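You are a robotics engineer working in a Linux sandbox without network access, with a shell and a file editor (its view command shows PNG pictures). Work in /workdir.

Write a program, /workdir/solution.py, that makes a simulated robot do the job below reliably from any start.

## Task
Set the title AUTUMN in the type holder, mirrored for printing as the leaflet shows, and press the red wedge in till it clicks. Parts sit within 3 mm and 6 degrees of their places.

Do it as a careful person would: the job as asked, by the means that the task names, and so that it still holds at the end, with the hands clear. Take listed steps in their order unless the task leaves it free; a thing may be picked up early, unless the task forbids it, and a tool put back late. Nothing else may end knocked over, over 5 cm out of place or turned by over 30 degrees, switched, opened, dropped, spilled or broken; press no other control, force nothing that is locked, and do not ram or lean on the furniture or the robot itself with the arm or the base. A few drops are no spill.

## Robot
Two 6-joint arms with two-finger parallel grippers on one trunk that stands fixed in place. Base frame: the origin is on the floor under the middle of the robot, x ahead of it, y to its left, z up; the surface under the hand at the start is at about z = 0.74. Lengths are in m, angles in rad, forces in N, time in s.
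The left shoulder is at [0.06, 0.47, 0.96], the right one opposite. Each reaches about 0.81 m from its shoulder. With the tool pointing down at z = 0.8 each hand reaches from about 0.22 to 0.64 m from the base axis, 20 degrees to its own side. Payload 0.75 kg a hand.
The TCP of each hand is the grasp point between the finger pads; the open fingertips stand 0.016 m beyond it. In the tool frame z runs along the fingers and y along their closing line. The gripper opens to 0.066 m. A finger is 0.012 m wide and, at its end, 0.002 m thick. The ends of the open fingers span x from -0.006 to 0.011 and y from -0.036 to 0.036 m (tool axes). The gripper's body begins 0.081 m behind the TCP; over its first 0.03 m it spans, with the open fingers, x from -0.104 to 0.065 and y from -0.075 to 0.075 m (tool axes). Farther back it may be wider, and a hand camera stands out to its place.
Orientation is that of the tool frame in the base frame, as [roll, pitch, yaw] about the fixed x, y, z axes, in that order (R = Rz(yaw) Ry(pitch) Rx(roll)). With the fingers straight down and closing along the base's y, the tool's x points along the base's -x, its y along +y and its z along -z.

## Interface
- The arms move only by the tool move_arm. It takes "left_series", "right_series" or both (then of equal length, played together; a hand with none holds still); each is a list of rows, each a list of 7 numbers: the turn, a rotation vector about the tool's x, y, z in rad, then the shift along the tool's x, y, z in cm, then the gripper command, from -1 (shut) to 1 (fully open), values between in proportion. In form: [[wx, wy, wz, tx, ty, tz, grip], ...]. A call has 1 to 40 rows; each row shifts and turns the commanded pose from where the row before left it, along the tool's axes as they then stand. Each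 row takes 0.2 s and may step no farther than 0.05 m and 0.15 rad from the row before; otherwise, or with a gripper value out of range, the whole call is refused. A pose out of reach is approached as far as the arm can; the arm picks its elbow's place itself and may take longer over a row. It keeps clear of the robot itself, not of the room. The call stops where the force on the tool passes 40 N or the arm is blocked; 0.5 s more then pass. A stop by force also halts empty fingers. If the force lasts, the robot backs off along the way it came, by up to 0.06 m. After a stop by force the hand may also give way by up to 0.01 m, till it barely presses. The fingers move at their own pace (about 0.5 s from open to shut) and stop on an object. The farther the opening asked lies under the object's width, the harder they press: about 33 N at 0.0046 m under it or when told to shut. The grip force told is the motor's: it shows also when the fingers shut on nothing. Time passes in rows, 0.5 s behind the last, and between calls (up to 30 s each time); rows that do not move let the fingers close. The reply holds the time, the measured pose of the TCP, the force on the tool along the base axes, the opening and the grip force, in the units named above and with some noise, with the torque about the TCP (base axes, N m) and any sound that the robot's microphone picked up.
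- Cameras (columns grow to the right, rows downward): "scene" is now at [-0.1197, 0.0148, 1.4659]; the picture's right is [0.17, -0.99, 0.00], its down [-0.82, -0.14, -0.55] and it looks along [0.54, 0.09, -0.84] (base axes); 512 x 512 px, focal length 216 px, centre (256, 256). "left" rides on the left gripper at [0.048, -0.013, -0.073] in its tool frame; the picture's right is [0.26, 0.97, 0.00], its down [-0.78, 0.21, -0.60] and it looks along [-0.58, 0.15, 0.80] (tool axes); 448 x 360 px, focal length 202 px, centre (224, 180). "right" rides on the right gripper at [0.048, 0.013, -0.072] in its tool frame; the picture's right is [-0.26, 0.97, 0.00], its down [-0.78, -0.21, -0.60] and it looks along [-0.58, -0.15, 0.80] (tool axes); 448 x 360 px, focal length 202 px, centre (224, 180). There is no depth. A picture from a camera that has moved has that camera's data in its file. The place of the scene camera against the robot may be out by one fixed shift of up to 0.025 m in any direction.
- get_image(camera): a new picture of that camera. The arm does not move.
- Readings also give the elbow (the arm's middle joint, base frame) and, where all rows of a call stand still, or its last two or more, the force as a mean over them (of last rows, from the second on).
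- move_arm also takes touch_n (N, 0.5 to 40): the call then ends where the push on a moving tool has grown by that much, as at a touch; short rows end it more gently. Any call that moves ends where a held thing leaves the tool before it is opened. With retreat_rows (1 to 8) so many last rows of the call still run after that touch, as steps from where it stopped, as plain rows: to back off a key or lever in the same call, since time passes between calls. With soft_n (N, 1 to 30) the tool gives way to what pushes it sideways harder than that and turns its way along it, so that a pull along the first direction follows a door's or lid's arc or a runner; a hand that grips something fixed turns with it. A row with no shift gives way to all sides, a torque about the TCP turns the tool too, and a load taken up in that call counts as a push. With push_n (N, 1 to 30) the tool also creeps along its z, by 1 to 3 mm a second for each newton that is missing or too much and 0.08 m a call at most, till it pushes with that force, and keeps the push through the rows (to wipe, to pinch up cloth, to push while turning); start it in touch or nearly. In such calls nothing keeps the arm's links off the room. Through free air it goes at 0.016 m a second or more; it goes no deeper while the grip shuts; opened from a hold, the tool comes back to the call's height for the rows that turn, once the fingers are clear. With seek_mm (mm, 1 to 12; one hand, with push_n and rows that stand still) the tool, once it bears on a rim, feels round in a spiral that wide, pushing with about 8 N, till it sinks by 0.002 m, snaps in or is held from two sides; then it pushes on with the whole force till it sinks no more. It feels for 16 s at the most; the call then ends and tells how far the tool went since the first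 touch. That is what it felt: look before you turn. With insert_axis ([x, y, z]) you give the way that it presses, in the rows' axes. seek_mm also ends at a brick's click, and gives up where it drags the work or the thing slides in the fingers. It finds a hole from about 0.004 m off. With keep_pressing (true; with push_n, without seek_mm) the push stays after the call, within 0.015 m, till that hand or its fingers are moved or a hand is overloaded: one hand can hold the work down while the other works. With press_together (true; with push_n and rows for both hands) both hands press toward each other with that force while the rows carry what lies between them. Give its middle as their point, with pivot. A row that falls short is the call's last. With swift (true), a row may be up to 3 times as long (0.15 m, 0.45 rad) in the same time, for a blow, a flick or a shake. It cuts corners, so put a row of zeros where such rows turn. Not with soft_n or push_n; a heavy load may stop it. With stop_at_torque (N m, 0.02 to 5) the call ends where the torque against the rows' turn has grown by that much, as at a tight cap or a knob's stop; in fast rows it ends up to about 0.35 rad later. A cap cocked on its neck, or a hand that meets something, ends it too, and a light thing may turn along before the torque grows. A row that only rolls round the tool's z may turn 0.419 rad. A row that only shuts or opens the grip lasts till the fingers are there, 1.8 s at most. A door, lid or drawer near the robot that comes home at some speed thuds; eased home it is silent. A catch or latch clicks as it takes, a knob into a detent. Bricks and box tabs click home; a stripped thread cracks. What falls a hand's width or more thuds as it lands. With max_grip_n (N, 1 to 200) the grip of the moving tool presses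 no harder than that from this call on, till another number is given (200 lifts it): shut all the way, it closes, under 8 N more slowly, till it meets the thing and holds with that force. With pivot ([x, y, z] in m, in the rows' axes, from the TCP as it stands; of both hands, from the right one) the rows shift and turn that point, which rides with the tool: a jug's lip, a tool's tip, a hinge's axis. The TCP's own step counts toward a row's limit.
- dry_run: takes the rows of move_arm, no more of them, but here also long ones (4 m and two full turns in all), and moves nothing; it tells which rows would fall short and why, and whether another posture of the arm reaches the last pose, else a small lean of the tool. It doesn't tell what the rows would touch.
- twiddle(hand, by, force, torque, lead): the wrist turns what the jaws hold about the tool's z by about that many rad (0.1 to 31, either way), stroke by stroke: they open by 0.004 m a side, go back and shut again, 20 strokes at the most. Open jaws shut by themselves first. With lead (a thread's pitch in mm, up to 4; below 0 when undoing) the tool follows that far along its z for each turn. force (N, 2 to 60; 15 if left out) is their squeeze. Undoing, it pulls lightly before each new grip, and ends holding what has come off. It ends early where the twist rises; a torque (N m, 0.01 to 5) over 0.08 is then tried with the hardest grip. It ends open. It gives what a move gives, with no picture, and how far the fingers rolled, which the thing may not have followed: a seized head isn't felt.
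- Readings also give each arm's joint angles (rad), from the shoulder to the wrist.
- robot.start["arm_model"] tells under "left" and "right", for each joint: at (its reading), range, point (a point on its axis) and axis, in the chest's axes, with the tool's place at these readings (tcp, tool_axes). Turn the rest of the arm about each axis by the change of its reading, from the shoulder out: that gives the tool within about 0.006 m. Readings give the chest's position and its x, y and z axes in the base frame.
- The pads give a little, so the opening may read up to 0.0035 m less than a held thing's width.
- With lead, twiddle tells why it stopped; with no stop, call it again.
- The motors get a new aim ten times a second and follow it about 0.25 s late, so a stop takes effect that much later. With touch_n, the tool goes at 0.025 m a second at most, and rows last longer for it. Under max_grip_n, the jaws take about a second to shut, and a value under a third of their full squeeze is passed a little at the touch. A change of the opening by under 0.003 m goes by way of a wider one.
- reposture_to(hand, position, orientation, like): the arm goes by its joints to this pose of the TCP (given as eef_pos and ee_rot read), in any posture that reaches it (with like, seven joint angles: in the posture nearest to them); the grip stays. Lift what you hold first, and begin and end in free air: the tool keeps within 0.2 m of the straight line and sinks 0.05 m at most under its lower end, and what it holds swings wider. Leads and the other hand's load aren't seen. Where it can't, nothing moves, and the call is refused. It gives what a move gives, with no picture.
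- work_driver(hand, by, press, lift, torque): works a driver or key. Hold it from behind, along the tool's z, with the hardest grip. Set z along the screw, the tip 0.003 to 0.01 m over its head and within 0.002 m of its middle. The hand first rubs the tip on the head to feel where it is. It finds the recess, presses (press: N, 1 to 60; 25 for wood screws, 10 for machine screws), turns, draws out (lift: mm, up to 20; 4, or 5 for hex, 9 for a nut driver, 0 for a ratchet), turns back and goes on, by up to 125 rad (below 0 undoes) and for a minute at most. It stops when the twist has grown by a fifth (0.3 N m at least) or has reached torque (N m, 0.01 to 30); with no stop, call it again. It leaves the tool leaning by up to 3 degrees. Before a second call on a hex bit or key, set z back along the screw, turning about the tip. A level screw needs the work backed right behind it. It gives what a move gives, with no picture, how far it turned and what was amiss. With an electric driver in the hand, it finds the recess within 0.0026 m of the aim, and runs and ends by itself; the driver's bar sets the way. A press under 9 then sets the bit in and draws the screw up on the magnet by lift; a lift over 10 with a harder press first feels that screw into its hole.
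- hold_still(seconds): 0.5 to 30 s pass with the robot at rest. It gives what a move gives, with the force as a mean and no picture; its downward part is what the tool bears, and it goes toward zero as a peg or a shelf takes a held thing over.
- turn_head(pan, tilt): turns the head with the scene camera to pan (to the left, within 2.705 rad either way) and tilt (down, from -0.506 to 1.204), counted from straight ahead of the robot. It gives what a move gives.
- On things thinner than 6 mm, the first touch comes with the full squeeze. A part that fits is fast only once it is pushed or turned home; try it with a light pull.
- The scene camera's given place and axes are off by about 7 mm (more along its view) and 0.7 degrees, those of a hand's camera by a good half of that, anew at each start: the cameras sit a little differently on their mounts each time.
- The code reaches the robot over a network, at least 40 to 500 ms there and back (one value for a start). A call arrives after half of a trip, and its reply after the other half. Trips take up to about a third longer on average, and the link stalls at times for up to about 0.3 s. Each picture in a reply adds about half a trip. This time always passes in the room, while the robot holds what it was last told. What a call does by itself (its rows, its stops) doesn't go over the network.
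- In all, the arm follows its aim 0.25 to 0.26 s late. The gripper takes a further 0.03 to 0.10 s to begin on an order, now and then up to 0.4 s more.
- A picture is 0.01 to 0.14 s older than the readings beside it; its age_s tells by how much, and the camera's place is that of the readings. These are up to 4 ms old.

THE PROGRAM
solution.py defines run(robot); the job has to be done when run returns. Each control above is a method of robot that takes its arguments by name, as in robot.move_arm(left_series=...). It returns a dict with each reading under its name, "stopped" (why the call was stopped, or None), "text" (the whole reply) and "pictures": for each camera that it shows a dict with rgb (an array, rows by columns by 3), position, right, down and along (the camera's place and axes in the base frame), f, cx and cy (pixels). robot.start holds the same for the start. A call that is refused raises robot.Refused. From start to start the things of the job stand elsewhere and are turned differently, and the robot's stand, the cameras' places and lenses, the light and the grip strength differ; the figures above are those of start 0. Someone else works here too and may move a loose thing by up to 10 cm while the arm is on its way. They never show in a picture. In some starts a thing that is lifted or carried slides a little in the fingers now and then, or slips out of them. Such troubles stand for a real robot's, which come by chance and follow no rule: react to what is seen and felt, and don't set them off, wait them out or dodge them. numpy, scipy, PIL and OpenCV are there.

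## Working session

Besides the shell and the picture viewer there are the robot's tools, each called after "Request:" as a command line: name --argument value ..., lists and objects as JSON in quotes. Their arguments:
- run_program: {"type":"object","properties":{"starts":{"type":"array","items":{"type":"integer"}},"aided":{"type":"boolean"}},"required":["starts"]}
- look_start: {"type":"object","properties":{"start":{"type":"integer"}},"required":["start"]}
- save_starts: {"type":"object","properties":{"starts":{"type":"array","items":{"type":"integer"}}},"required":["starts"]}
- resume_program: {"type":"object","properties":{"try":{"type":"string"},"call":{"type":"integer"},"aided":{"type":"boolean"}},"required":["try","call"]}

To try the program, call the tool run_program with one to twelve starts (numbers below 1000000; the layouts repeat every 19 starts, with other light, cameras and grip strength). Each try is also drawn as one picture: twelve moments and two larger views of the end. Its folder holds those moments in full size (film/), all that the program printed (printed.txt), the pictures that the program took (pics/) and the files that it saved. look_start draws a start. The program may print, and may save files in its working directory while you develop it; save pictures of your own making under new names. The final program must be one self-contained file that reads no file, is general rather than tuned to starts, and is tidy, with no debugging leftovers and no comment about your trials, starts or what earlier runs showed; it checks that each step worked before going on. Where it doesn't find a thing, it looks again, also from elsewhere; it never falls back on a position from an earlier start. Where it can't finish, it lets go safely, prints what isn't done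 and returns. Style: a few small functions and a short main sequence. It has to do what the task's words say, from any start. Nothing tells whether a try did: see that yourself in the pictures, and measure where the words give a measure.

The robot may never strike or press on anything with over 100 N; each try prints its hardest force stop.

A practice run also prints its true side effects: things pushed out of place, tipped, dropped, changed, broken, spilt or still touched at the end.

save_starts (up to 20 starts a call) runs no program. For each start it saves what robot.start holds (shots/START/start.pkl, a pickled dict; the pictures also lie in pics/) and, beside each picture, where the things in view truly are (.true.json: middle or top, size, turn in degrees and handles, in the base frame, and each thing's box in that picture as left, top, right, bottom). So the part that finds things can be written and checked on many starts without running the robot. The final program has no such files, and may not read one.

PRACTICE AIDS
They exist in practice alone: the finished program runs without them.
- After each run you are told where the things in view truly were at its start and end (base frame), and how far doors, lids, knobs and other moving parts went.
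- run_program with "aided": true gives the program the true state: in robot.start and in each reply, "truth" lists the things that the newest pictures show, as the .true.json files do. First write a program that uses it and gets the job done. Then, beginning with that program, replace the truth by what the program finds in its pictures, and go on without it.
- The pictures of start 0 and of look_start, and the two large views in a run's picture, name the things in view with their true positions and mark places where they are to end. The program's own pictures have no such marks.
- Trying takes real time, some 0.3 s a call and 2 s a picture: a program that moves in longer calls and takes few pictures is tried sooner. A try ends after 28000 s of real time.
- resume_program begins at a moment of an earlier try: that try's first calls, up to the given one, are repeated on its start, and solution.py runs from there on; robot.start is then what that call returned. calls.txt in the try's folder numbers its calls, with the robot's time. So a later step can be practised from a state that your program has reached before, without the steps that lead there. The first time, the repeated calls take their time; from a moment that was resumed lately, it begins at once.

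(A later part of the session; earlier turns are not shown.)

View /workdir/pics/a.png

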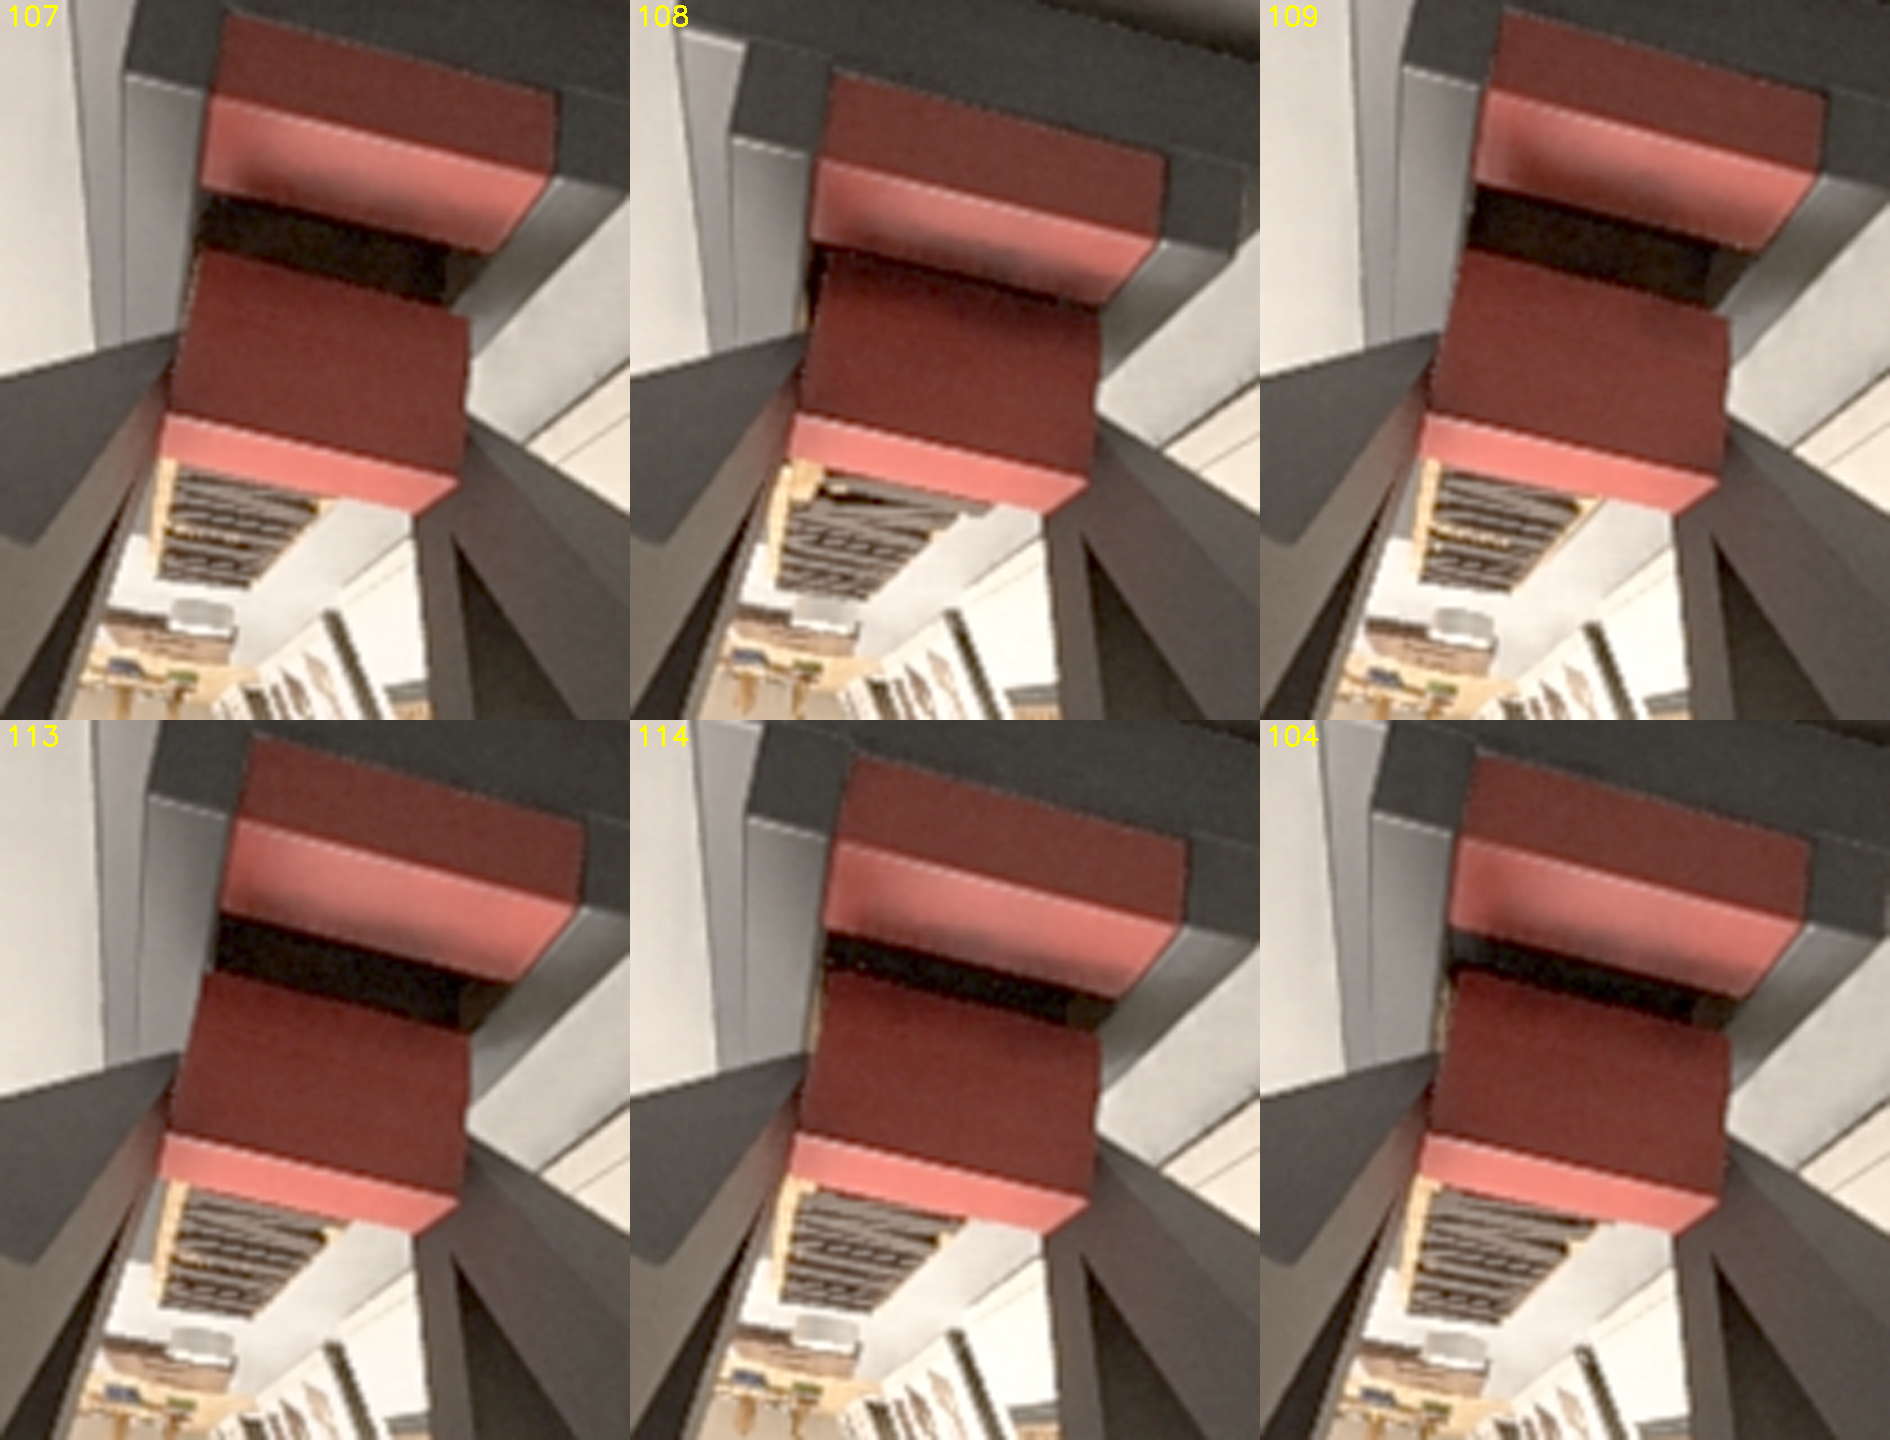

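```bash
cd /workdir && ls && ls dev src && md5sum solution.py dev/final_v1.py && wc -l src/*.py && cat src/p9*.py
```

```text
__pycache__
dev
pics
runs
shots
solution.py
src
src_bak1
src_bak2
src_bak3
src_bak4
src_bak5
src_bak6
start0
dev:
004_start12.txt
006_start126.txt
008_start18.txt
008_start31.txt
008_start63.txt
base.py
bench.pkl
bench.py
build.sh
c126b.pkl
cal.py
cal2.py
cal3.py
cal4.py
cam_014_start6.pkl
cam_015_start1.pkl
cam_015_start12.pkl
cam_015_start6.pkl
cam_017_start1.pkl
cam_017_start11.pkl
cam_017_start12.pkl
cam_017_start14.pkl
cam_017_start2.pkl
cam_017_start5.pkl
cam_018_start9.pkl
debug.py
e1.py
e2.py
e3.py
e4.py
e5.py
ed.py
final_v1.py
fing0.py
fing1.py
lib.py
m1.py
m2.py
m3.py
m4.py
m_drop.py
ps.py
rep.py
rep1.py
sheet.py
t1.py
t10.py
t11.py
t12.py
t13.py
t14.py
t15.py
t16.py
t17.py
t18.py
t19.py
t2.py
t20.py
t21.py
t22.py
t23.py
t24.py
t25.py
t26.py
t27.py
t28.py
t29.py
t3.py
t30.py
t31.py
t32.py
t33.py
t34.py
t35.py
t36.py
t37.py
t38.py
t39.py
t4.py
t40.py
t41.py
t42.py
t43.py
t44.py
t45.py
t46.py
t47.py
t48.py
t49.py
t5.py
t50.py
t51.py
t52.py
t53.py
t54.py
t55.py
t56.py
t6.py
t60.py
t61.py
t62.py
t7.py
t8.py
t9.py
tend.py
tr.py
tr2.py
vm.py
vs.py

src:
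p1_geometry.py
p2_shapes.py
p3_vision.py
p4_belief.py
p5_arm.py
p6_world.py
p7_room.py
p8_moves.py
p9_work.py
725719a4805219eaea459fda6da4e2bc  solution.py
8703e82afcae83d71666aa2ce11d7245  dev/final_v1.py
   96 src/p1_geometry.py
   98 src/p2_shapes.py
  232 src/p3_vision.py
   87 src/p4_belief.py
  144 src/p5_arm.py
  278 src/p6_world.py
  104 src/p7_room.py
  142 src/p8_moves.py
  382 src/p9_work.py
 1563 total
# ---------------------------------------------------------------- grips and plans

ROW = [*TITLE, "wedge"]
SLOTS = np.array([STOP - sum(WIDTH[kind] + 0.25 for kind in ROW[:n + 1]) + WIDTH[ROW[n]] / 2 for n in range(len(TITLE))] + [7.5 - STOP]) * MM
TIPS, TIP_HEIGHT = [(-0.003, 0, 0.016), (0.007, 0, 0.016)], 0.0115
LEANS = (0, 10, -10, 20, -20, 25, -25, 30, -30, 35, -35, 40, -40)

# tool: the tool's pose in the part's frame. width: what the fingers close on.
Grip = namedtuple("Grip", "arm tool opening width")


def grips(world, kind, turns=(0, 180)):
    """The ways to hold a part by its upper half. Narrow parts are held off their middle, clear of their neighbour in the row."""
    for arm, turn, lean, play in itertools.product(world.arms, turns, LEANS, (16, 9)):
        tool, width = pointing((0, 0, 0), turn * DEG, lean * DEG), WIDTH[kind] if turn % 180 else DEPTH
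        tool[:3, 3] = -apply(tool, PAD)
        tool[0, 3] -= np.clip(12.5 - WIDTH[kind] / 2, 0, 4) * MM * (turn % 180 == 0)
        tool[2, 3] += TIP_HEIGHT - apply(tool, TIPS)[:, 2].min()
        yield Grip(arm, tool, (width + play) * MM, width * MM)


def stray_grips(world, kind):
    """The ways to hold a part from any side, also over an edge, as is needed to turn it over."""
    middle, size = SHAPES[kind].corners.mean(0), np.ptp(SHAPES[kind].corners, axis=0)
    for arm, turn, lean in itertools.product(world.arms, QUARTER_TURNS, (0, 22, 45, 68)):
        tool = turn @ pitch(lean * DEG)
        tool[:3, 3] = middle - 0.24 * size * tool[:3, 2] - apply(tool, PAD)
        width = abs(size @ tool[:3, 1])
        yield Grip(arm, tool, width + 0.012, width)


def ease(heights, grip, T, tips=True):
    """Up to 1 where a grip has reach and room to spare with the part at this pose; below 0 where it has none."""
    tool = T @ grip.tool
    reach = min(grip.arm.reserve(tool), grip.arm.reserve(up(HOVER) @ tool)) / 0.15
    return reach if reach < 0 else min(reach, clearance(heights, tool, hand_points(grip.opening, tips)) / 0.01, 1)


def merit(world, grip, *eases):
    """Ranks grips by their tightest spot. Better are upright and wide-open ones, a steep view, the hand at work, and untried ones."""
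    bonus = -0.5 * (1 + grip.tool[2, 2]) + 10 * (grip.opening - grip.width) + min(grip.tool[2, 0] + 0.17, 0) + 0.05 * (grip.arm is world.active)
    return min(eases) * np.exp(bonus) * 0.7 ** sum(np.abs(tool - grip.tool).max() < 0.2 for tool in grip.arm.tried)


def slot_pose(world, x, z=FLOOR * MM, y=0):
    return world.holder.pose() @ pose((x, y, z))


def setting_ease(world, heights, grip, index):
    """The ease of a grip at a slot; less where the fingers lean over the row."""
    fitting = abs(grip.tool[1, 1]) > 0.9 and apply(grip.tool, TIPS)[:, 2].min() > TIP_HEIGHT - 0.001
    return fitting * ease(heights, grip, slot_pose(world, SLOTS[index]), False) * (1 + 0.6 * min(grip.tool[0, 2], 0))


def setting_grips(world, index):
    """The grips with which a part can go into its slot, each with its ease there."""
    heights = world.heights()
    eases = [(setting_ease(world, heights, grip, index), grip) for grip in grips(world, ROW[index])]
    if max(value for value, _ in eases) <= 0:
        raise Setback(f"no hand reaches the place of the {ROW[index]}")
    return [(value, grip) for value, grip in eases if value > 0]


def free_spots(world, heights):
    """Places to put a part down, apart from each other; those first that both hands reach."""
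    spots, chosen = grid(np.arange(0.26, 0.52, 0.015), np.arange(-0.25, 0.25, 0.015), [TABLE]), []
    room = at(cv2.distanceTransform((heights == 0).astype(np.uint8), cv2.DIST_L2, 3), spots)
    free = at(world.table.roomy & world.table.extent, spots) & (room > 28)
    for n in np.argsort(norm(spots[:, :2] - (0.35, 0), axis=1) - 3 * MM * np.minimum(room, 48)):
        if free[n] and all(norm(spots[n] - spot) > 0.025 for spot in chosen):
            chosen.append(spots[n])
    return chosen[:20]


def relays(world, part, face, taking, onward):
    """Plans (merit, taking grip, pose) to lay a part on a free spot on one of its faces, where an onward grip can take it."""
    heights, lying = world.heights(but=part), up(-apply(face, part.shape.corners)[:, 2].min()) @ face
    taking, onward = (sorted(((value, grip) for value, grip in ways if value > 0 and (face @ grip.tool)[2, 2] < -0.6),
                             key=lambda way: -merit(world, way[1], way[0]))[:6] for ways in (taking, onward))
    for spot, turn in itertools.product(free_spots(world, heights) if taking else [], np.arange(0, 360, 30) * DEG):
        T = pose(spot) @ yaw(turn) @ lying
        after = max([merit(world, grip, value, ease(heights, grip, T)) for value, grip in onward] + [0.001])
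        effort = norm(gap(part.pose(), T) * (0.5, 0.5, 0.5, 0.01, 0.01, 0.01))
        for value, grip in taking:
            yield merit(world, grip, value, ease(heights, grip, T)) * after * np.exp(-effort), grip, T


def plan_relay(world, part, taking, setting):
    """The best way to stand a part where a setting grip can take it, or else to lay it where it can be stood up."""
    plans = [plan for plan in relays(world, part, FACES[0], taking, setting) if plan[0] > 0]
    if not plans:
        righting = [(1, grip) for grip in stray_grips(world, part.kind) if grip.tool[2, 2] < -0.6]
        plans = [plan for face in FACES[1:] for plan in relays(world, part, face, taking, righting) if plan[0] > 0]
    return max(plans, key=lambda plan: plan[0], default=(0, None, None))


def plan(world, kind, setting):
    """Chooses a part and a grip: one that can set it, or else one that can bring it to a better spot. Strays come first."""
    parts, plans = [part for part in world.loose(kind) if part.is_stray()] or world.loose(kind), []
    for part in parts:
        heights = world.heights(but=part)
        for flip in (np.eye(4), yaw(np.pi))[:1 + (kind == "wedge")]:
            plans += [(merit(world, grip, value, ease(heights, grip, part.pose() @ flip)), part, flip, grip) for value, grip in setting]
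    if max(plan[0] for plan in plans) < 0.5 * max(merit(world, grip, value) for value, grip in setting):
        for part in parts:
            heights, ways = world.heights(but=part), stray_grips(world, kind) if part.is_stray() else grips(world, kind, (0, 90, 180, 270))
            value, grip, _ = plan_relay(world, part, [(ease(heights, grip, part.pose()), grip) for grip in ways], setting)
            plans.append((value / 2, part, np.eye(4), grip))
    value, part, flip, grip = max(plans, key=lambda plan: plan[0])
    if value <= 0:
        raise Setback(f"no hand can take the {kind}")
    part.base = part.base @ flip
    return part, grip


# ---------------------------------------------------------------- handling

ROUGH = spread(1.2, 1.5)


def pick(world, part, grip):
    """Looks at a part from just over it and again between the fingers, then takes it, unless it has proved to lie otherwise."""
    arm, kind, world.last_place = grip.arm, part.kind, part.pose()[:3, 3]
    arm.tried.append(grip.tool)
    travel(world, arm, up(HOVER) @ part.pose() @ grip.tool, grip.opening)
    for height in (HOVER, 0):
        expected = part.pose()
        world.look(arm)
        if part not in world.parts or height and not part.seen:
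            raise Setback(f"the {kind} isn't where it was")
        if (part.kind != kind or np.any(np.abs(gap(expected, part.pose())) > spread(10, 15))
                or height and ease(world.heights(but=part), grip, part.pose()) < 0):
            return lift(arm, HOVER - height)
        if height:
            arm.settle(up(0.02) @ part.pose(), inv(grip.tool), spread(2.5, 3))
        arm.settle(part.pose(), inv(grip.tool), ROUGH * (1.5 if height else 1))
    if np.any(np.abs(gap(part.pose(), arm.pose() @ inv(grip.tool))) > spread(5, 6)):
        raise Setback(f"the fingers don't get round the {kind}")
    arm.set_opening(0)
    if abs(arm.opening + 0.0015 - grip.width) > 0.004:
        arm.set_opening(grip.opening)
        raise Setback(f"the fingers didn't close on the {kind}")
    part.grip, part.steady, part.taken_from = grip, not part.is_stray(), part.pose()
    hold(arm, part, inv(arm.pose()) @ part.pose())


def watch(world, part, slide=1.0):
    """Measures how the held part sits in the fingers: it is steady if it shows there, neither turned nor slid aside."""
    world.belief.blur(part.own, IN_HAND * (1, 0.2, 1, 0.2, 1, 0.2) * slide)
    world.look(part.parent)
    part.steady = part.seen and np.all(np.abs(gap(inv(part.grip.tool), part.local())) < spread((5, 5, 9), 15))


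def carry(world, part, T):
    travel(world, part.parent, T @ inv(part.local()))
    watch(world, part)


def release(part, opening):
    """Opens the fingers and lifts them off the part."""
    arm = part.parent
    part.put(part.pose(), spread(1, 1))
    arm.set_opening(opening)
    lift(arm)


def put_down(world, part, setting=()):
    """Puts the held part on a free spot, from where one of the setting grips can take it; failing that, back where it was.
    If it wasn't held steadily, it has to be found anew."""
    arm, grip, steady = part.parent, part.grip._replace(tool=inv(part.local())), part.steady
    value, _, spot = plan_relay(world, part, [(1, grip)], setting)
    spot = spot if value else part.taken_from
    carry(world, part, up(HOVER + 0.004) @ spot)
    if value and ease(world.heights(), grip, spot) < 0:
        return
    level = part.local() @ inv(spot) @ pose(spot[:3, 3])
    arm.settle(up(0.007) @ pose(spot[:3, 3]), level, spread(3, 1.5))
    arm.settle(pose(spot[:3, 3]), level, spread((3, 3, 1), (1.5, 1.5, 3)), 3)
    release(part, grip.opening)
    part.put(spot, LYING)
    if not steady:
        world.lose(part)


def check_entry(world, part):
    """Measures the held part against the holder, which has to show in this picture or the one before."""
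    shown = world.holder_shows()
    world.belief.blur(world.holder.own, spread((0.3, 0.3, 0), (0, 0, 0.2)))
    watch(world, part, 0.3)
    if not part.steady or not (shown or world.holder_shows()):
        raise Setback(f"the {part.kind} and the holder don't both show where they should")


def enter(world, part, x):
    """Lowers the held part between the rails; where it catches, eases off and tries again a little aside or back from the row."""
    arm, side = part.parent, 0
    fine = spread((0.8 if part.kind == "wedge" else 1.5, 0.4, 1.2), (1, 1.5, 0.6))
    arm.settle(slot_pose(world, x, 0.042), part.local(), spread(2, 2))
    check_entry(world, part)
    for back, aside in np.array([(0, 0), (0.5, 0.4), (0, 0.8), (1.3, 0), (0.5, -0.5), (-0.7, 1.2), (0.8, -1)]) * MM:
        arm.settle(slot_pose(world, x - back, (RAIL_TOP + 4) * MM, side * aside), part.local(), fine * 1.5)
        check_entry(world, part)
        arm.settle(slot_pose(world, x - back, (RAIL_TOP + 2) * MM, side * aside), part.local(), fine)
        sag = arm.sag
        arm.settle(slot_pose(world, x - back, (RAIL_TOP - 4) * MM, side * aside), part.local(), fine * 1.5, 3)
        check_entry(world, part)
        _, y, z = gap(world.holder.pose(), part.pose())[:3]
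        if z < (RAIL_TOP - 2) * MM:
            return sag
        arm.relax(sag)
        side = side or -np.sign(y)
    raise Setback(f"the {part.kind} doesn't go between the rails")


def row_end(world):
    """Where the row ends along the holder."""
    return min([STOP * MM] + [part.local()[0, 3] - WIDTH[part.kind] * MM / 2 for part in world.row()])


def set_part(world, part, index):
    """Brings the held part over the holder; from there puts it in clear of the row, slides it up to it and lets go."""
    arm, half, is_block = part.parent, WIDTH[part.kind] * MM / 2, part.kind != "wedge"
    x = max(row_end(world) - half - 0.007, SLOTS[-1] - 0.8 * MM)
    if norm(gap(slot_pose(world, x, 0.053), part.pose())[:3]) > 0.018:
        return carry(world, part, slot_pose(world, x, 0.053))
    sag = enter(world, part, x)
    x = SLOTS[index]
    arm.settle(slot_pose(world, x, (FLOOR + 2 - is_block) * MM), part.local(), spread((0.7, 1.2, 1.5), 1.5), 5)
    arm.relax(sag)
    x = gap(world.holder.pose(), part.pose())[0]
    release(part, 0.04)
    part.put(pose((x, 0, FLOOR * MM)), spread(1, 1), world.holder)
    world.row_checked = False


def poke(world, start, end):
    """Moves the shut fingertips by steps from one point (x, z) of the holder to another, till it clicks or the force grows."""
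    heights, way = world.heights(), np.subtract(end, start) / norm(np.subtract(end, start))
    ways = [grip._replace(tool=up(-TIP_HEIGHT) @ grip.tool, opening=0) for grip in grips(world, "wedge", (90, 270))]
    grip = max(ways, key=lambda grip: merit(world, grip, ease(heights, grip, slot_pose(world, *end), False)))
    arm, tip, latched = grip.arm, inv(grip.tool), world.latched()
    arm.tried.append(grip.tool)
    travel(world, arm, slot_pose(world, start[0], 0.06) @ grip.tool, 0.04)
    world.look(arm)
    if not world.holder_shows():
        raise Setback("the holder doesn't show where it should")
    arm.set_opening(0)
    arm.settle(slot_pose(world, start[0], 0.045), tip, ROUGH)
    arm.settle(slot_pose(world, *start), tip, ROUGH)
    sag = arm.sag
    for _ in range(16):
        left = (end - gap(world.holder.pose(), arm.pose() @ tip)[[0, 2]]) @ way
        if left > 0.5 * MM and arm.force[2] < 25 and world.latched() == latched:
            arm.settle(slot_pose(world, *(end - way * max(left - 0.003, 0))), tip, spread((0.4, 2, 0.4), 2), 1, 25)
    arm.relax(sag)
    lift(arm)
    world.row_checked = False


def press_down(world, part):
    """Presses on a block's face, or on the wedge till it clicks. If that has been in vain, the last part is to come out again."""
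    part.presses += 1
    if part.presses > 3 and part is world.row()[-1]:
        return part.put(part.pose(), spread(3, 4))
    x, top = (SLOTS[-1] - MM, WEDGE_HIGH - 4) if part.kind == "wedge" else (part.local()[0, 3], TYPE_HIGH)
    poke(world, (x, 0.045), (x, (FLOOR + top - 1) * MM))


def look_at_row(world):
    """Measures the row from above, from up to three places. Gives the parts that don't show."""
    unseen = world.row()
    world.belief.blur(world.holder.own, spread((1.5, 1.5, 0), (0, 0, 0.7)))
    for vary in range(3):
        for part in unseen:
            if part.kind == "wedge":
                part.put(pose((SLOTS[-1], 0, FLOOR * MM)), spread((1, 0.7, 1.5), 2), world.holder)
            else:
                part.put(part.local(), spread((2, 0.7, 1), 2) * (1 + vary), world.holder)
        if unseen and look_at(world, np.mean([part.pose()[:3, 3] for part in unseen], axis=0), vary):
            unseen = [part for part in unseen if not part.seen]
    return unseen


def check_row(world):
    """Presses down what stands proud or doesn't show, and pushes up what has stayed behind."""
    unseen, row = look_at_row(world), world.row()
    for part in row[:len(TITLE) if world.latched() else None]:
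        miss = gap(pose((0, 0, (FLOOR + (part.kind == "wedge")) * MM)), part.local())
        if part in unseen or miss[2] > 2.5 * MM or norm(miss[3:]) > 7 * DEG:
            return press_down(world, part)
    if 0 < len(row) <= len(TITLE):
        home = SLOTS[len(row) - 1] - WIDTH[row[-1].kind] * MM / 2
        if row_end(world) < home - 0.003:
            return poke(world, (row_end(world) - 0.01, 0.031), (home - 0.004, 0.031))
    world.row_checked = True


# ---------------------------------------------------------------- the job

def advance(world):
    """Does the next thing: checks the row, presses the wedge, or finds, takes, moves or sets the part for the first empty slot."""
    index, held = len(world.row()), world.held()
    if not held and not world.row_checked:
        return check_row(world)
    if index == len(ROW):
        return press_down(world, world.row()[-1])
    kind = ROW[index]
    if not held and len(world.loose(kind)) < ROW[index:].count(kind):
        return search(world, kind)
    setting = setting_grips(world, index)
    if not held:
        return pick(world, *plan(world, kind, setting))
    if held[0].steady and setting_ease(world, world.heights(), held[0].grip, index) > 0.4 * max(value for value, _ in setting):
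        return set_part(world, held[0], index)
    put_down(world, held[0], setting)


def recover(world):
    """Lifts the hand. A part that has left the fingers is forgotten, and one that is loose in them is put down."""
    world.row_checked = False
    for part in world.held():
        if part.parent.opening < part.grip.width - 0.006:
            world.lose(part)
    lift(world.active)
    for part in world.held():
        if not part.steady:
            put_down(world, part)


def is_done(world):
    return len(world.row()) == len(ROW) and world.latched() and world.row_checked


def work(world):
    """Goes on till the job is done or has long been stuck. After a setback it looks over the whole table anew."""
    furthest, stuck, fresh = 0, 0, False
    while not is_done(world) and stuck < 70:
        try:
            if not fresh:
                if world.setbacks:
                    recover(world)
                survey(world)
                for part in world.held():
                    part.steady = False
            fresh = True
            advance(world)
        except TROUBLES as trouble:
            print(f"Setback: {trouble}.")
            fresh, world.setbacks, stuck = False, world.setbacks + 1, stuck + 4
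        stuck += 1
        if len(world.row()) > furthest:
            furthest, stuck = len(world.row()), 0
            for arm in world.arms:
                arm.tried.clear()


def withdraw(world):
    """Puts down what is still held and takes the hands clear."""
    for _ in range(4):
        with contextlib.suppress(*TROUBLES):
            for part in world.held():
                put_down(world, part)
            if not world.held():
                park(world, world.active)
                return


def report(world):
    missing = ROW[len(world.row()):]
    if is_done(world):
        print(f"{TITLE} is set and the wedge has clicked in.")
    elif missing:
        print(f"Not done: still to be set: {', '.join(missing)}; the wedge isn't pressed in.")
    else:
        print("Not done: " + ("the row doesn't show as seated." if world.latched() else "the wedge hasn't clicked in."))


def run(robot):
    world = World(robot)
    work(world)
    withdraw(world)
    report(world)
```

```bash
cd /workdir && cat src/p5*.py src/p8*.py
```

```text
# ---------------------------------------------------------------- an arm

class Setback(Exception):
    """A step didn't work: look again and begin it anew."""


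TROUBLES = (Setback, ValueError, IndexError, cv2.error)    # the last three come of a picture that makes no sense
WOBBLE = spread(0.7, 0.3)
ARM_ERRORS = np.r_[np.array([0.8, 0.6, 0.7, 2.8, 2.3, 2.3]) * DEG, spread(4, 0.1), spread(1.3, 0.3), WOBBLE]    # joints, base, tool
BACKLASH = np.array([4, 24, 7, 3, 3, 3]) / 1000
JOINT_RANGE = np.array([(-1.2, 2.4), (-1.5, 1.19), (0.35, 2.9), (-2.95, 2.95), (0.3, 2.1), (-2.95, 2.95)])


def camera_mount(side):
    s = SIGN[side]
    T = pose((0.0483, 0.013 * s, -0.0724))
    T[:3, :3] = Rotation.from_matrix([[-0.2558 * s, -0.776, -0.5767], [0.9667, -0.2053 * s, -0.1526 * s], [0, -0.5965, 0.8026]]).as_matrix()
    return T


class Arm:
    """q holds the motors' angles and aim their command. A joint sticks while aim - q lies within its backlash round sag."""

    def __init__(self, robot, side, belief, sounds):
        self.robot, self.side, self.belief, self.sounds = robot, side, belief, sounds
        self.cols = belief.add(ARM_ERRORS)
        self.mount_cols = belief.add(spread((2.5, 2.5, 7), 0.4))
        self.nominal_mount, self.q, self.grip, self.parked, self.tried = camera_mount(side), None, 1.0, False, []
        self.read(robot.start)
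        self.begin_anew()

    def begin_anew(self):
        """Takes the command to be where the arm stands, as it is at the start and after a stop."""
        self.aim, self.sag = self.q.copy(), np.zeros(6)

    def read(self, reply):
        """Takes the motors' angles, the opening, the force, the sounds and any touch of the arm's links from a reply."""
        T = pose(reply[self.side + "_eef_pos"], Rotation.from_euler("xyz", reply[self.side + "_ee_rot"]).as_rotvec())
        self.stand(inverse(self.side, T), reply[self.side + "_grip_width"])
        self.force = np.array(reply[self.side + "_wrist_force"])
        self.sounds += [line for line in reply.get("text", "").split("\n") if "heard" in line]
        self.leaning = "leant on" in reply.get("text", "")

    def stand(self, q, opening):
        """Takes on new angles. The farther they are from the old, the less the passing errors stay the same."""
        if self.q is not None:
            keep = np.exp(-norm(q - self.q) / 0.7)
            self.belief.blur(self.cols[-6:], WOBBLE * np.sqrt(1 - keep ** 2) + spread(0.05, 0.02), keep)
        self.q, self.opening = q, opening

    def pose(self, q=None):
        """Where the tool truly is at these motor angles."""
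        e = self.belief.x[self.cols]
        tool = forward(self.side, (self.q if q is None else q) + e[:6])
        return pose(e[6:9], e[9:12]) @ tool @ pose(e[12:15] + e[18:21], e[15:18] + e[21:24])

    def angles(self, T):
        """The motor angles that truly bring the tool to a pose."""
        e = self.belief.x[self.cols]
        return inverse(self.side, inv(pose(e[6:9], e[9:12])) @ T @ inv(pose(e[12:15] + e[18:21], e[15:18] + e[21:24]))) - e[:6]

    def reserve(self, T):
        """How far the joints stay from their limits at a pose; below zero it is out of reach."""
        q = self.angles(T)
        return min((q - JOINT_RANGE[:, 0]).min(), (JOINT_RANGE[:, 1] - q).min())

    def mount(self):
        e = self.belief.x[self.mount_cols]
        return self.nominal_mount @ pose(e[:3], e[3:])

    def camera(self, q=None):
        return self.pose(q) @ self.mount()

    def send(self, aims, pace=0.03):
        """Leads the command through these joint angles, at most `pace` metres a row, and eases into the last."""
        rows, T = [], forward(self.side, self.aim)
        for aim in aims:
            if aim is not aims[-1] and np.abs(aim - self.aim).max() < 0.004:
                continue
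            count = max(norm(gap(T, forward(self.side, aim))[:3]) / pace, np.abs(aim - self.aim).sum() / 0.14)
            shares = np.linspace(0, 1, int(count) + 2)[1:]
            if aim is aims[-1] and count > 0.3:
                shares = np.r_[shares[:-1], 1 - shares[0] * np.array([0.4, 0.1, 0])]
            for share in shares:
                change = gap(T, forward(self.side, self.aim + share * (aim - self.aim)))
                rows.append([*change[3:].tolist(), *(100 * change[:3]).tolist(), self.grip])
                T = T @ pose(change[:3], change[3:])
            self.aim = aim
        rows = rows or [[0] * 6 + [self.grip]]
        for first in range(0, len(rows), 40):
            try:
                reply = self.robot.move_arm(**{self.side + "_series": rows[first:first + 40]})
            except self.robot.Refused as refusal:
                raise Setback(f"a move was refused: {refusal}")
            self.read(reply)
            if reply["stopped"]:
                self.begin_anew()
                raise Setback(f"the {self.side} arm was stopped: {reply['stopped']}")

    def take_up(self, aim, q, change):
        """How far the command must go before the joints begin on a change."""
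        way = np.sign(change) * (np.abs(change) > 1e-4)
        return way * np.maximum(BACKLASH / 2 - way * (aim - q - self.sag), 0)

    def follow(self, path, pace=0.03):
        """Moves through these motor angles, taking up each joint's backlash as it turns round."""
        aims, stretch = [self.aim], np.zeros(6)
        for start, end in zip([self.q] + path, path):
            aims.append(aims[-1] + self.take_up(aims[-1], start, end - start))
            aims.append(aims[-1] + end - start)
            stretch = np.where(stretch * (end - start) < 0, 0, stretch) + end - start
        self.send(aims, pace)
        slid = np.sign(stretch) * (stretch + self.q - path[-1]) > 0.006
        self.sag = np.where(slid, self.aim - self.q - np.sign(stretch) * BACKLASH / 2, self.sag)

    def settle(self, target, point, tolerance, tries=6, force=12):
        """Creeps up on a pose of a point that rides with the tool, by the joints that promise most, unless it presses down too hard."""
        for _ in range(tries):
            T = self.pose() @ point
            miss = gap(T, target) / tolerance
            if np.abs(miss).max() < 1 or self.force[2] > force and target[2, 3] < T[2, 3]:
                return
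            slope = np.array([gap(T, self.pose(self.q + step) @ point) / tolerance for step in np.eye(6) * 1e-3]).T / 1e-3
            choices = []
            for joints in list(itertools.product((0, 1), repeat=6))[1:]:
                change = np.linalg.lstsq(slope * joints, miss, rcond=None)[0] * joints
                doubt = 0.08 * np.abs(self.take_up(self.aim, self.q, change)) + 0.03 * np.abs(change) + 0.001
                choices.append((np.square(slope @ change - miss).sum() + np.square(slope * joints * doubt).sum() / 2, change))
            before = self.aim
            self.follow([self.q + min(choices, key=lambda choice: choice[0])[1]], pace=0.008)
            if self.leaning:
                self.send([before])
                raise Setback(f"the {self.side} arm touches something")

    def relax(self, sag):
        """Stops pressing: brings the command back to where it lay with the hand in free air."""
        self.sag = sag
        self.send([self.q + sag], pace=0.008)

    def set_opening(self, opening):
        self.grip = float(np.clip(opening / 0.033 - 1, -1, 1))
        self.send([])


# ---------------------------------------------------------------- getting about and looking

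def pointing(position, turn, lean):
    """The tool pointing down, turned about the vertical; a positive lean swings its tip toward the camera's side."""
    return pose(position) @ yaw(turn) @ pitch(np.pi + lean)


HOVER = 0.032
STEEP, SLANT = (0, -0.064, 0.147), (0, -0.015, 0.165)    # where a camera has the point that it looks at
PARKING = {side: pointing((0.27, -0.36 * s, TABLE + 0.22), 0, 0) for side, s in SIGN.items()}


def travel(world, arm, target, opening=None):
    """Takes a hand to a pose by the lowest way that is clear, with the other hand parked."""
    for other in world.arms:
        if other is not arm and not other.parked and target is not PARKING[arm.side]:
            park(world, other)
    world.active, arm.parked = arm, False
    heights, points = world.heights(), hand_points(max(arm.opening, opening or 0))
    for thing in world.held(arm):
        points = np.vstack([points, apply(thing.local(), thing.shape.corners)])
    ways = []
    for rise in (0, 0.015, 0.03, 0.05, 0.08, 0.12, 0.17):
        over, back = up(min(rise, 0.03)), pose((-0.3 * max(rise - 0.03, 0), 0, rise))
        way = [arm.angles(T) for T in (over @ arm.pose(), back @ arm.pose(), back @ target, over @ target, target)]
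        room = min(clearance(heights, arm.pose(q), points) for q in np.linspace(*way[1:3], int(norm(way[2] - way[1]) / 0.03) + 2))
        if rise == 0 or min(arm.reserve(back @ arm.pose()), arm.reserve(back @ target)) > -0.02:
            ways.append((min(room, 0.012) - rise / 100, way))
        if room > 0.012:
            break
    if opening and not world.held(arm):
        arm.grip = min(opening / 0.033 - 1, 1.0)
    arm.follow(max(ways, key=lambda entry: entry[0])[1])
    if norm(gap(arm.pose(), target)[:3]) > 0.018:
        arm.follow([arm.angles(target)])


def lift(arm, height=HOVER):
    arm.follow([arm.angles(up(height) @ arm.pose())], pace=0.015)


def park(world, arm):
    travel(world, arm, PARKING[arm.side])
    arm.parked = True


def look_at(world, point, vary=0, side=None):
    """Takes a picture of a point from above, from the handiest place (vary > 0 gives others), or aslant from a given side."""
    heights, choices = world.heights(), []
    turns, leans, aim = (range(0, 360, 30), (0, 15, 30), STEEP) if side is None else ((side - 25, side, side + 25), (0, -10), SLANT)
    for arm, turn, lean in itertools.product(world.arms, turns, leans):
        T = pointing((0, 0, 0), turn * DEG, lean * DEG)
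        T[:3, 3] = np.r_[point[:2], TABLE] - apply(T @ arm.mount(), aim)
        overhang = apply(T, (0, 0, -HAND))[0] - point[0]
        if arm.reserve(T) > 0.05 and clearance(heights, T, hand_points(0.066)) > 0.025 and (overhang < 0 or side is not None):
            choices.append((norm(arm.angles(T) - arm.q) + 2 * (arm is not world.active), arm, T))
    if choices:
        _, arm, T = sorted(choices, key=lambda choice: choice[0])[4 * vary % len(choices)]
        travel(world, arm, T, 0.066)
        return world.look(arm)


Shot = namedtuple("Shot", "view arm q opening")


def overview(world, arm, vary):
    """Takes pictures of one half of the table from well above it; vary (-1 to 1) shifts the places."""
    shots, s = [], SIGN[arm.side]
    for x, turn, lean, opening in ((0.3, -10, 3, 0.066), (0.37, 10, -8, 0.05), (0.41, -5, -22, 0.066)):
        place = (x - 0.015 * abs(vary), -s * (0.13 - 0.03 * vary), TABLE + 0.19 + 0.03 * abs(vary))
        travel(world, arm, pointing(place, s * (turn + 10 * vary) * DEG, lean * DEG), opening)
        shots.append(Shot(world.photo(arm), arm, arm.q, arm.opening))
    # The fingers are the one thing that is dark in the same place in both wide-open pictures.
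    both = copy.copy(shots[0].view)
    both.rgb = np.maximum(shots[0].view.rgb, shots[-1].view.rgb)
    world.measure_fingers(both, arm)
    return shots


def replay(world, shots):
    """Gives each shot's view and arm, with the arm taken as standing where it then stood."""
    now = [(arm, arm.q, arm.opening) for arm in world.arms]
    try:
        for view, arm, q, opening in shots:
            arm.stand(q, opening)
            yield view, arm
    finally:
        for arm, q, opening in now:
            arm.stand(q, opening)


def survey(world):
    """Finds afresh the holder, the leaflet behind it, the parts, and whatever else stands on the table."""
    vary = (0, 1, -1)[world.setbacks % 3]
    shots = [shot for arm in sorted(world.arms, key=lambda arm: arm is not world.active) for shot in overview(world, arm, vary)]
    world.forget()
    for view, arm in replay(world, shots):
        world.mask_fingers(view, arm)
        world.level(view, arm)
    if not any([world.find_holder(view, arm) for view, arm in replay(world, shots)]):
        raise Setback("the holder isn't to be seen")
    world.anchor()
    world.table.find_leaflet([(view, arm.camera()) for view, arm in replay(world, shots)], world.holder.pose()[:3, 3])
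    for view, arm in replay(world, shots):
        world.study(view, arm)
    world.table.mark_out()


def find_stray(world, view, kind, place):
    """If a picture shows a part that has fallen over or lies on the holder, looks at it from all sides to learn how it lies."""
    shape, sights, guesses = SHAPES[kind], [world.sight(view, world.active)], world.stray_guesses(view, world.active, kind, place)
    if not guesses:
        return
    place = apply(guesses[0], shape.corners.mean(0))
    for side in (0, 90, 180, 270):
        if view := look_at(world, place, side=side):
            sights.append(world.sight(view, world.active))
            guesses += world.stray_guesses(view, world.active, kind, place)
    score, T, doubt = which_way_up(sights, shape, guesses)
    if score > 6 and all(norm(other.pose()[:2, 3] - place[:2]) > 0.02 for other in world.loose()):
        part = Thing(world.belief, kind, T)
        part.put(T, doubt)
        part.clarity = CLEAR
        world.parts.append(part)
        look_at(world, place)


def search(world, kind):
    """Looks closely where a part was last, and at whatever is unread or was read from afar, till one more such part is found."""
    places = [] if world.last_place is None else [world.last_place, world.holder.pose()[:3, 3]]
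    places += [MAP_CORNER + middle * MM for middle, area in blobs(world.table.clutter()) if area < 2500]
    places += [part.pose()[:2, 3] for part in sorted(world.loose(), key=lambda part: part.clarity) if part.clarity < 1000]
    known = len(world.loose(kind))
    for place in places:
        view = look_at(world, place, world.setbacks)
        if view and len(world.loose(kind)) <= known:
            find_stray(world, view, kind, place)
        if len(world.loose(kind)) > known:
            return
    raise Setback(f"the {kind} isn't to be seen")
```

```bash
cd /workdir && cat src/p1*.py && cat dev/t60.py && cat dev/t62.py && cat dev/build.sh
```

```text
"""Sets the title AUTUMN, mirrored, in the type holder and presses the wedge in till it clicks.

It surveys the table, sets the blocks one by one from the brass stop on, checks the row after each,
and ends with the wedge; after a setback it surveys anew. The main sequence is at the end of the file.
The hand cameras measure every thing by its edges, and one Kalman filter keeps the things' poses
together with the errors of the arms' readings. Poses are 4 x 4 matrices, in metres and radians.
"""
import contextlib
import copy
import itertools
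from collections import namedtuple

import cv2
import numpy as np
from numpy.linalg import inv, norm
from scipy.spatial.transform import Rotation

MM, DEG = 1e-3, np.pi / 180
TABLE = 0.74
TITLE = "AUTUMN"


# ---------------------------------------------------------------- geometry

def pose(shift=(0, 0, 0), turn=(0, 0, 0)):
    T = np.eye(4)
    T[:3, :3], T[:3, 3] = cv2.Rodrigues(np.array(turn, float))[0], shift
    return T


def up(height):
    return pose((0, 0, height))


def roll(angle):
    return pose(turn=(angle, 0, 0))


def pitch(angle):
    return pose(turn=(0, angle, 0))


def yaw(angle):
    return pose(turn=(0, 0, angle))


def gap(A, B):
    """Shift and turn that lead from pose A to pose B, in A's axes."""
    D = inv(A) @ B
    return np.r_[D[:3, 3], cv2.Rodrigues(D[:3, :3])[0].ravel()]


def apply(T, points):
    return np.asarray(points) @ T[:3, :3].T + T[:3, 3]


def grid(*axes):
    return np.stack(np.meshgrid(*axes, indexing="ij"), -1).reshape(-1, len(axes)).astype(float)


def spread(mm, deg):
    """Standard deviations of a pose, from millimetres and degrees."""
    return np.r_[np.ones(3) * mm * MM, np.ones(3) * deg * DEG]


FACES = [np.eye(4), roll(np.pi / 2), pitch(np.pi / 2), roll(-np.pi / 2), pitch(-np.pi / 2)]    # upright, and on each side
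QUARTER_TURNS = [pose(turn=turn) for turn in Rotation.create_group("O").as_rotvec()]


# ---------------------------------------------------------------- the arms' kinematics

SIGN = {"left": -1, "right": 1}
UPPER_ARM, FOREARM, HAND, CRANK = 0.30594, 0.3, 0.1998, 0.1974


def shoulder(side):
    return np.array([0.06, -0.47 * SIGN[side], 0.96])


def forward(side, q):
    s = SIGN[side]
    elbow = pose(shoulder(side), (0, 0, s * q[0])) @ pitch(q[1] + CRANK) @ pose((0, 0, UPPER_ARM), (0, q[2] - CRANK, 0))
    return elbow @ pose((0, 0, FOREARM), (0, 0, s * q[3])) @ pitch(q[4]) @ pose((0, 0, HAND), (0, 0, s * q[5]))


def inverse(side, T):
    """Joint angles for a tool pose; the elbow comes out straight where the pose is too far."""
    s, wrist = SIGN[side], T[:3, 3] - HAND * T[:3, 2] - shoulder(side)
    bend = np.arccos(np.clip((wrist @ wrist - UPPER_ARM ** 2 - FOREARM ** 2) / (2 * UPPER_ARM * FOREARM), -1, 1))
    swing = np.arctan2(wrist[1], wrist[0])
    lift = np.arccos(wrist[2] / norm(wrist)) - np.arctan2(FOREARM * np.sin(bend), UPPER_ARM + FOREARM * np.cos(bend))
    W = (yaw(swing) @ pitch(lift + bend)).T @ T
    return np.array([s * swing, lift - CRANK, bend + CRANK, s * np.arctan2(W[1, 2], W[0, 2]),
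                     np.arccos(np.clip(W[2, 2], -1, 1)), s * np.arctan2(W[2, 1], -W[2, 0])])


# wedge entries: believed against true
exec(open('/workdir/dev/rep.py').read())
import re,glob
for run in sys.argv[1:]:
    L=loadlog(run); on=False
    for l in open(f'runs/{run}/trace.txt'):
        if l.startswith('>'):
            on=l.startswith('> set_part') and 'wedge' in l
            if l.startswith('> pick') and 'wedge' in l: last=l.strip()
            if on: print(run,last)
        m=re.match(r'  look (\d+)',l)
        if on and l.startswith('    settle'): print('        ',l.strip()[:140])
        if on and m:
            tr=L['log'][int(m[1])]['truth'] or []; h=[t for t in tr if t['name']=='type holder']; s=''
            if h:
                H=pose((*h[0]['centre'][:2],0.74))@yaw(h[0]['yaw']*DEG)
                for t in tr:
                    if 'wedge' in t['name'] or 'letter-n' in t['name']:
                        p=apply(inv(H),t['centre'])*1e3; s+=' %s(%.1f %.1f %.1f y%.0f t%.0f)'%(t['name'][7],p[0],p[1],p[2]-(9.75 if 'wedge' in t['name'] else 11.5),(t['yaw']-h[0]['yaw']+90)%180-90,t.get('tilt',0))
            print('  ',m[1],l.split('held in holder')[-1].split('in hand')[0].strip(),'TRUE',s)
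# t62.py run look0 look1 : every move between looks, with the held part's believed pose in the holder
exec(open('/workdir/dev/rep.py').read())
run=sys.argv[1]; a,b=map(int,sys.argv[2:4]); L=loadlog(run)
np.set_printoptions(suppress=True,linewidth=220,precision=1)
for n in range(a+1,b+1):
    e=L['log'][n]; w=restore(e['before']); arm=armof(w,e); p=w.held()[0]; H=inv(w.holder.pose())
    f=lambda q: gap(np.eye(4),H@arm.pose(q)@p.local())/spread(1,1)
    for c,side,q0,path,q,a0,aim,sag in L['moves']:
        if L['log'][n-1]['call']<c<=e['call'] and side==arm.side:
            print(c,'want',f(path[-1])[:3],'got',f(q)[:3],'ask',((path[-1]-q0)*1e3).round().astype(int),'did',((q-q0)*1e3).round().astype(int),'cmd',((aim-a0)*1e3).round().astype(int),'play',((aim-q-sag)*1e3).round().astype(int),'sag',(sag*1e3).round().astype(int))
    print('look',n)
print('slope mm/mrad'); print(np.array([(f(arm.q+s)-f(arm.q))[:3] for s in np.eye(6)*1e-3]).T.round(2).astype(str))
#!/bin/bash
# build.sh [extra main] : development build; build.sh final : the final file
cd /workdir
if [ "$1" = final ]; then cat src/p*.py > solution.py; else cat src/p*.py $1 dev/debug.py > solution.py; fi
python -m py_compile solution.py && wc -l solution.py
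```

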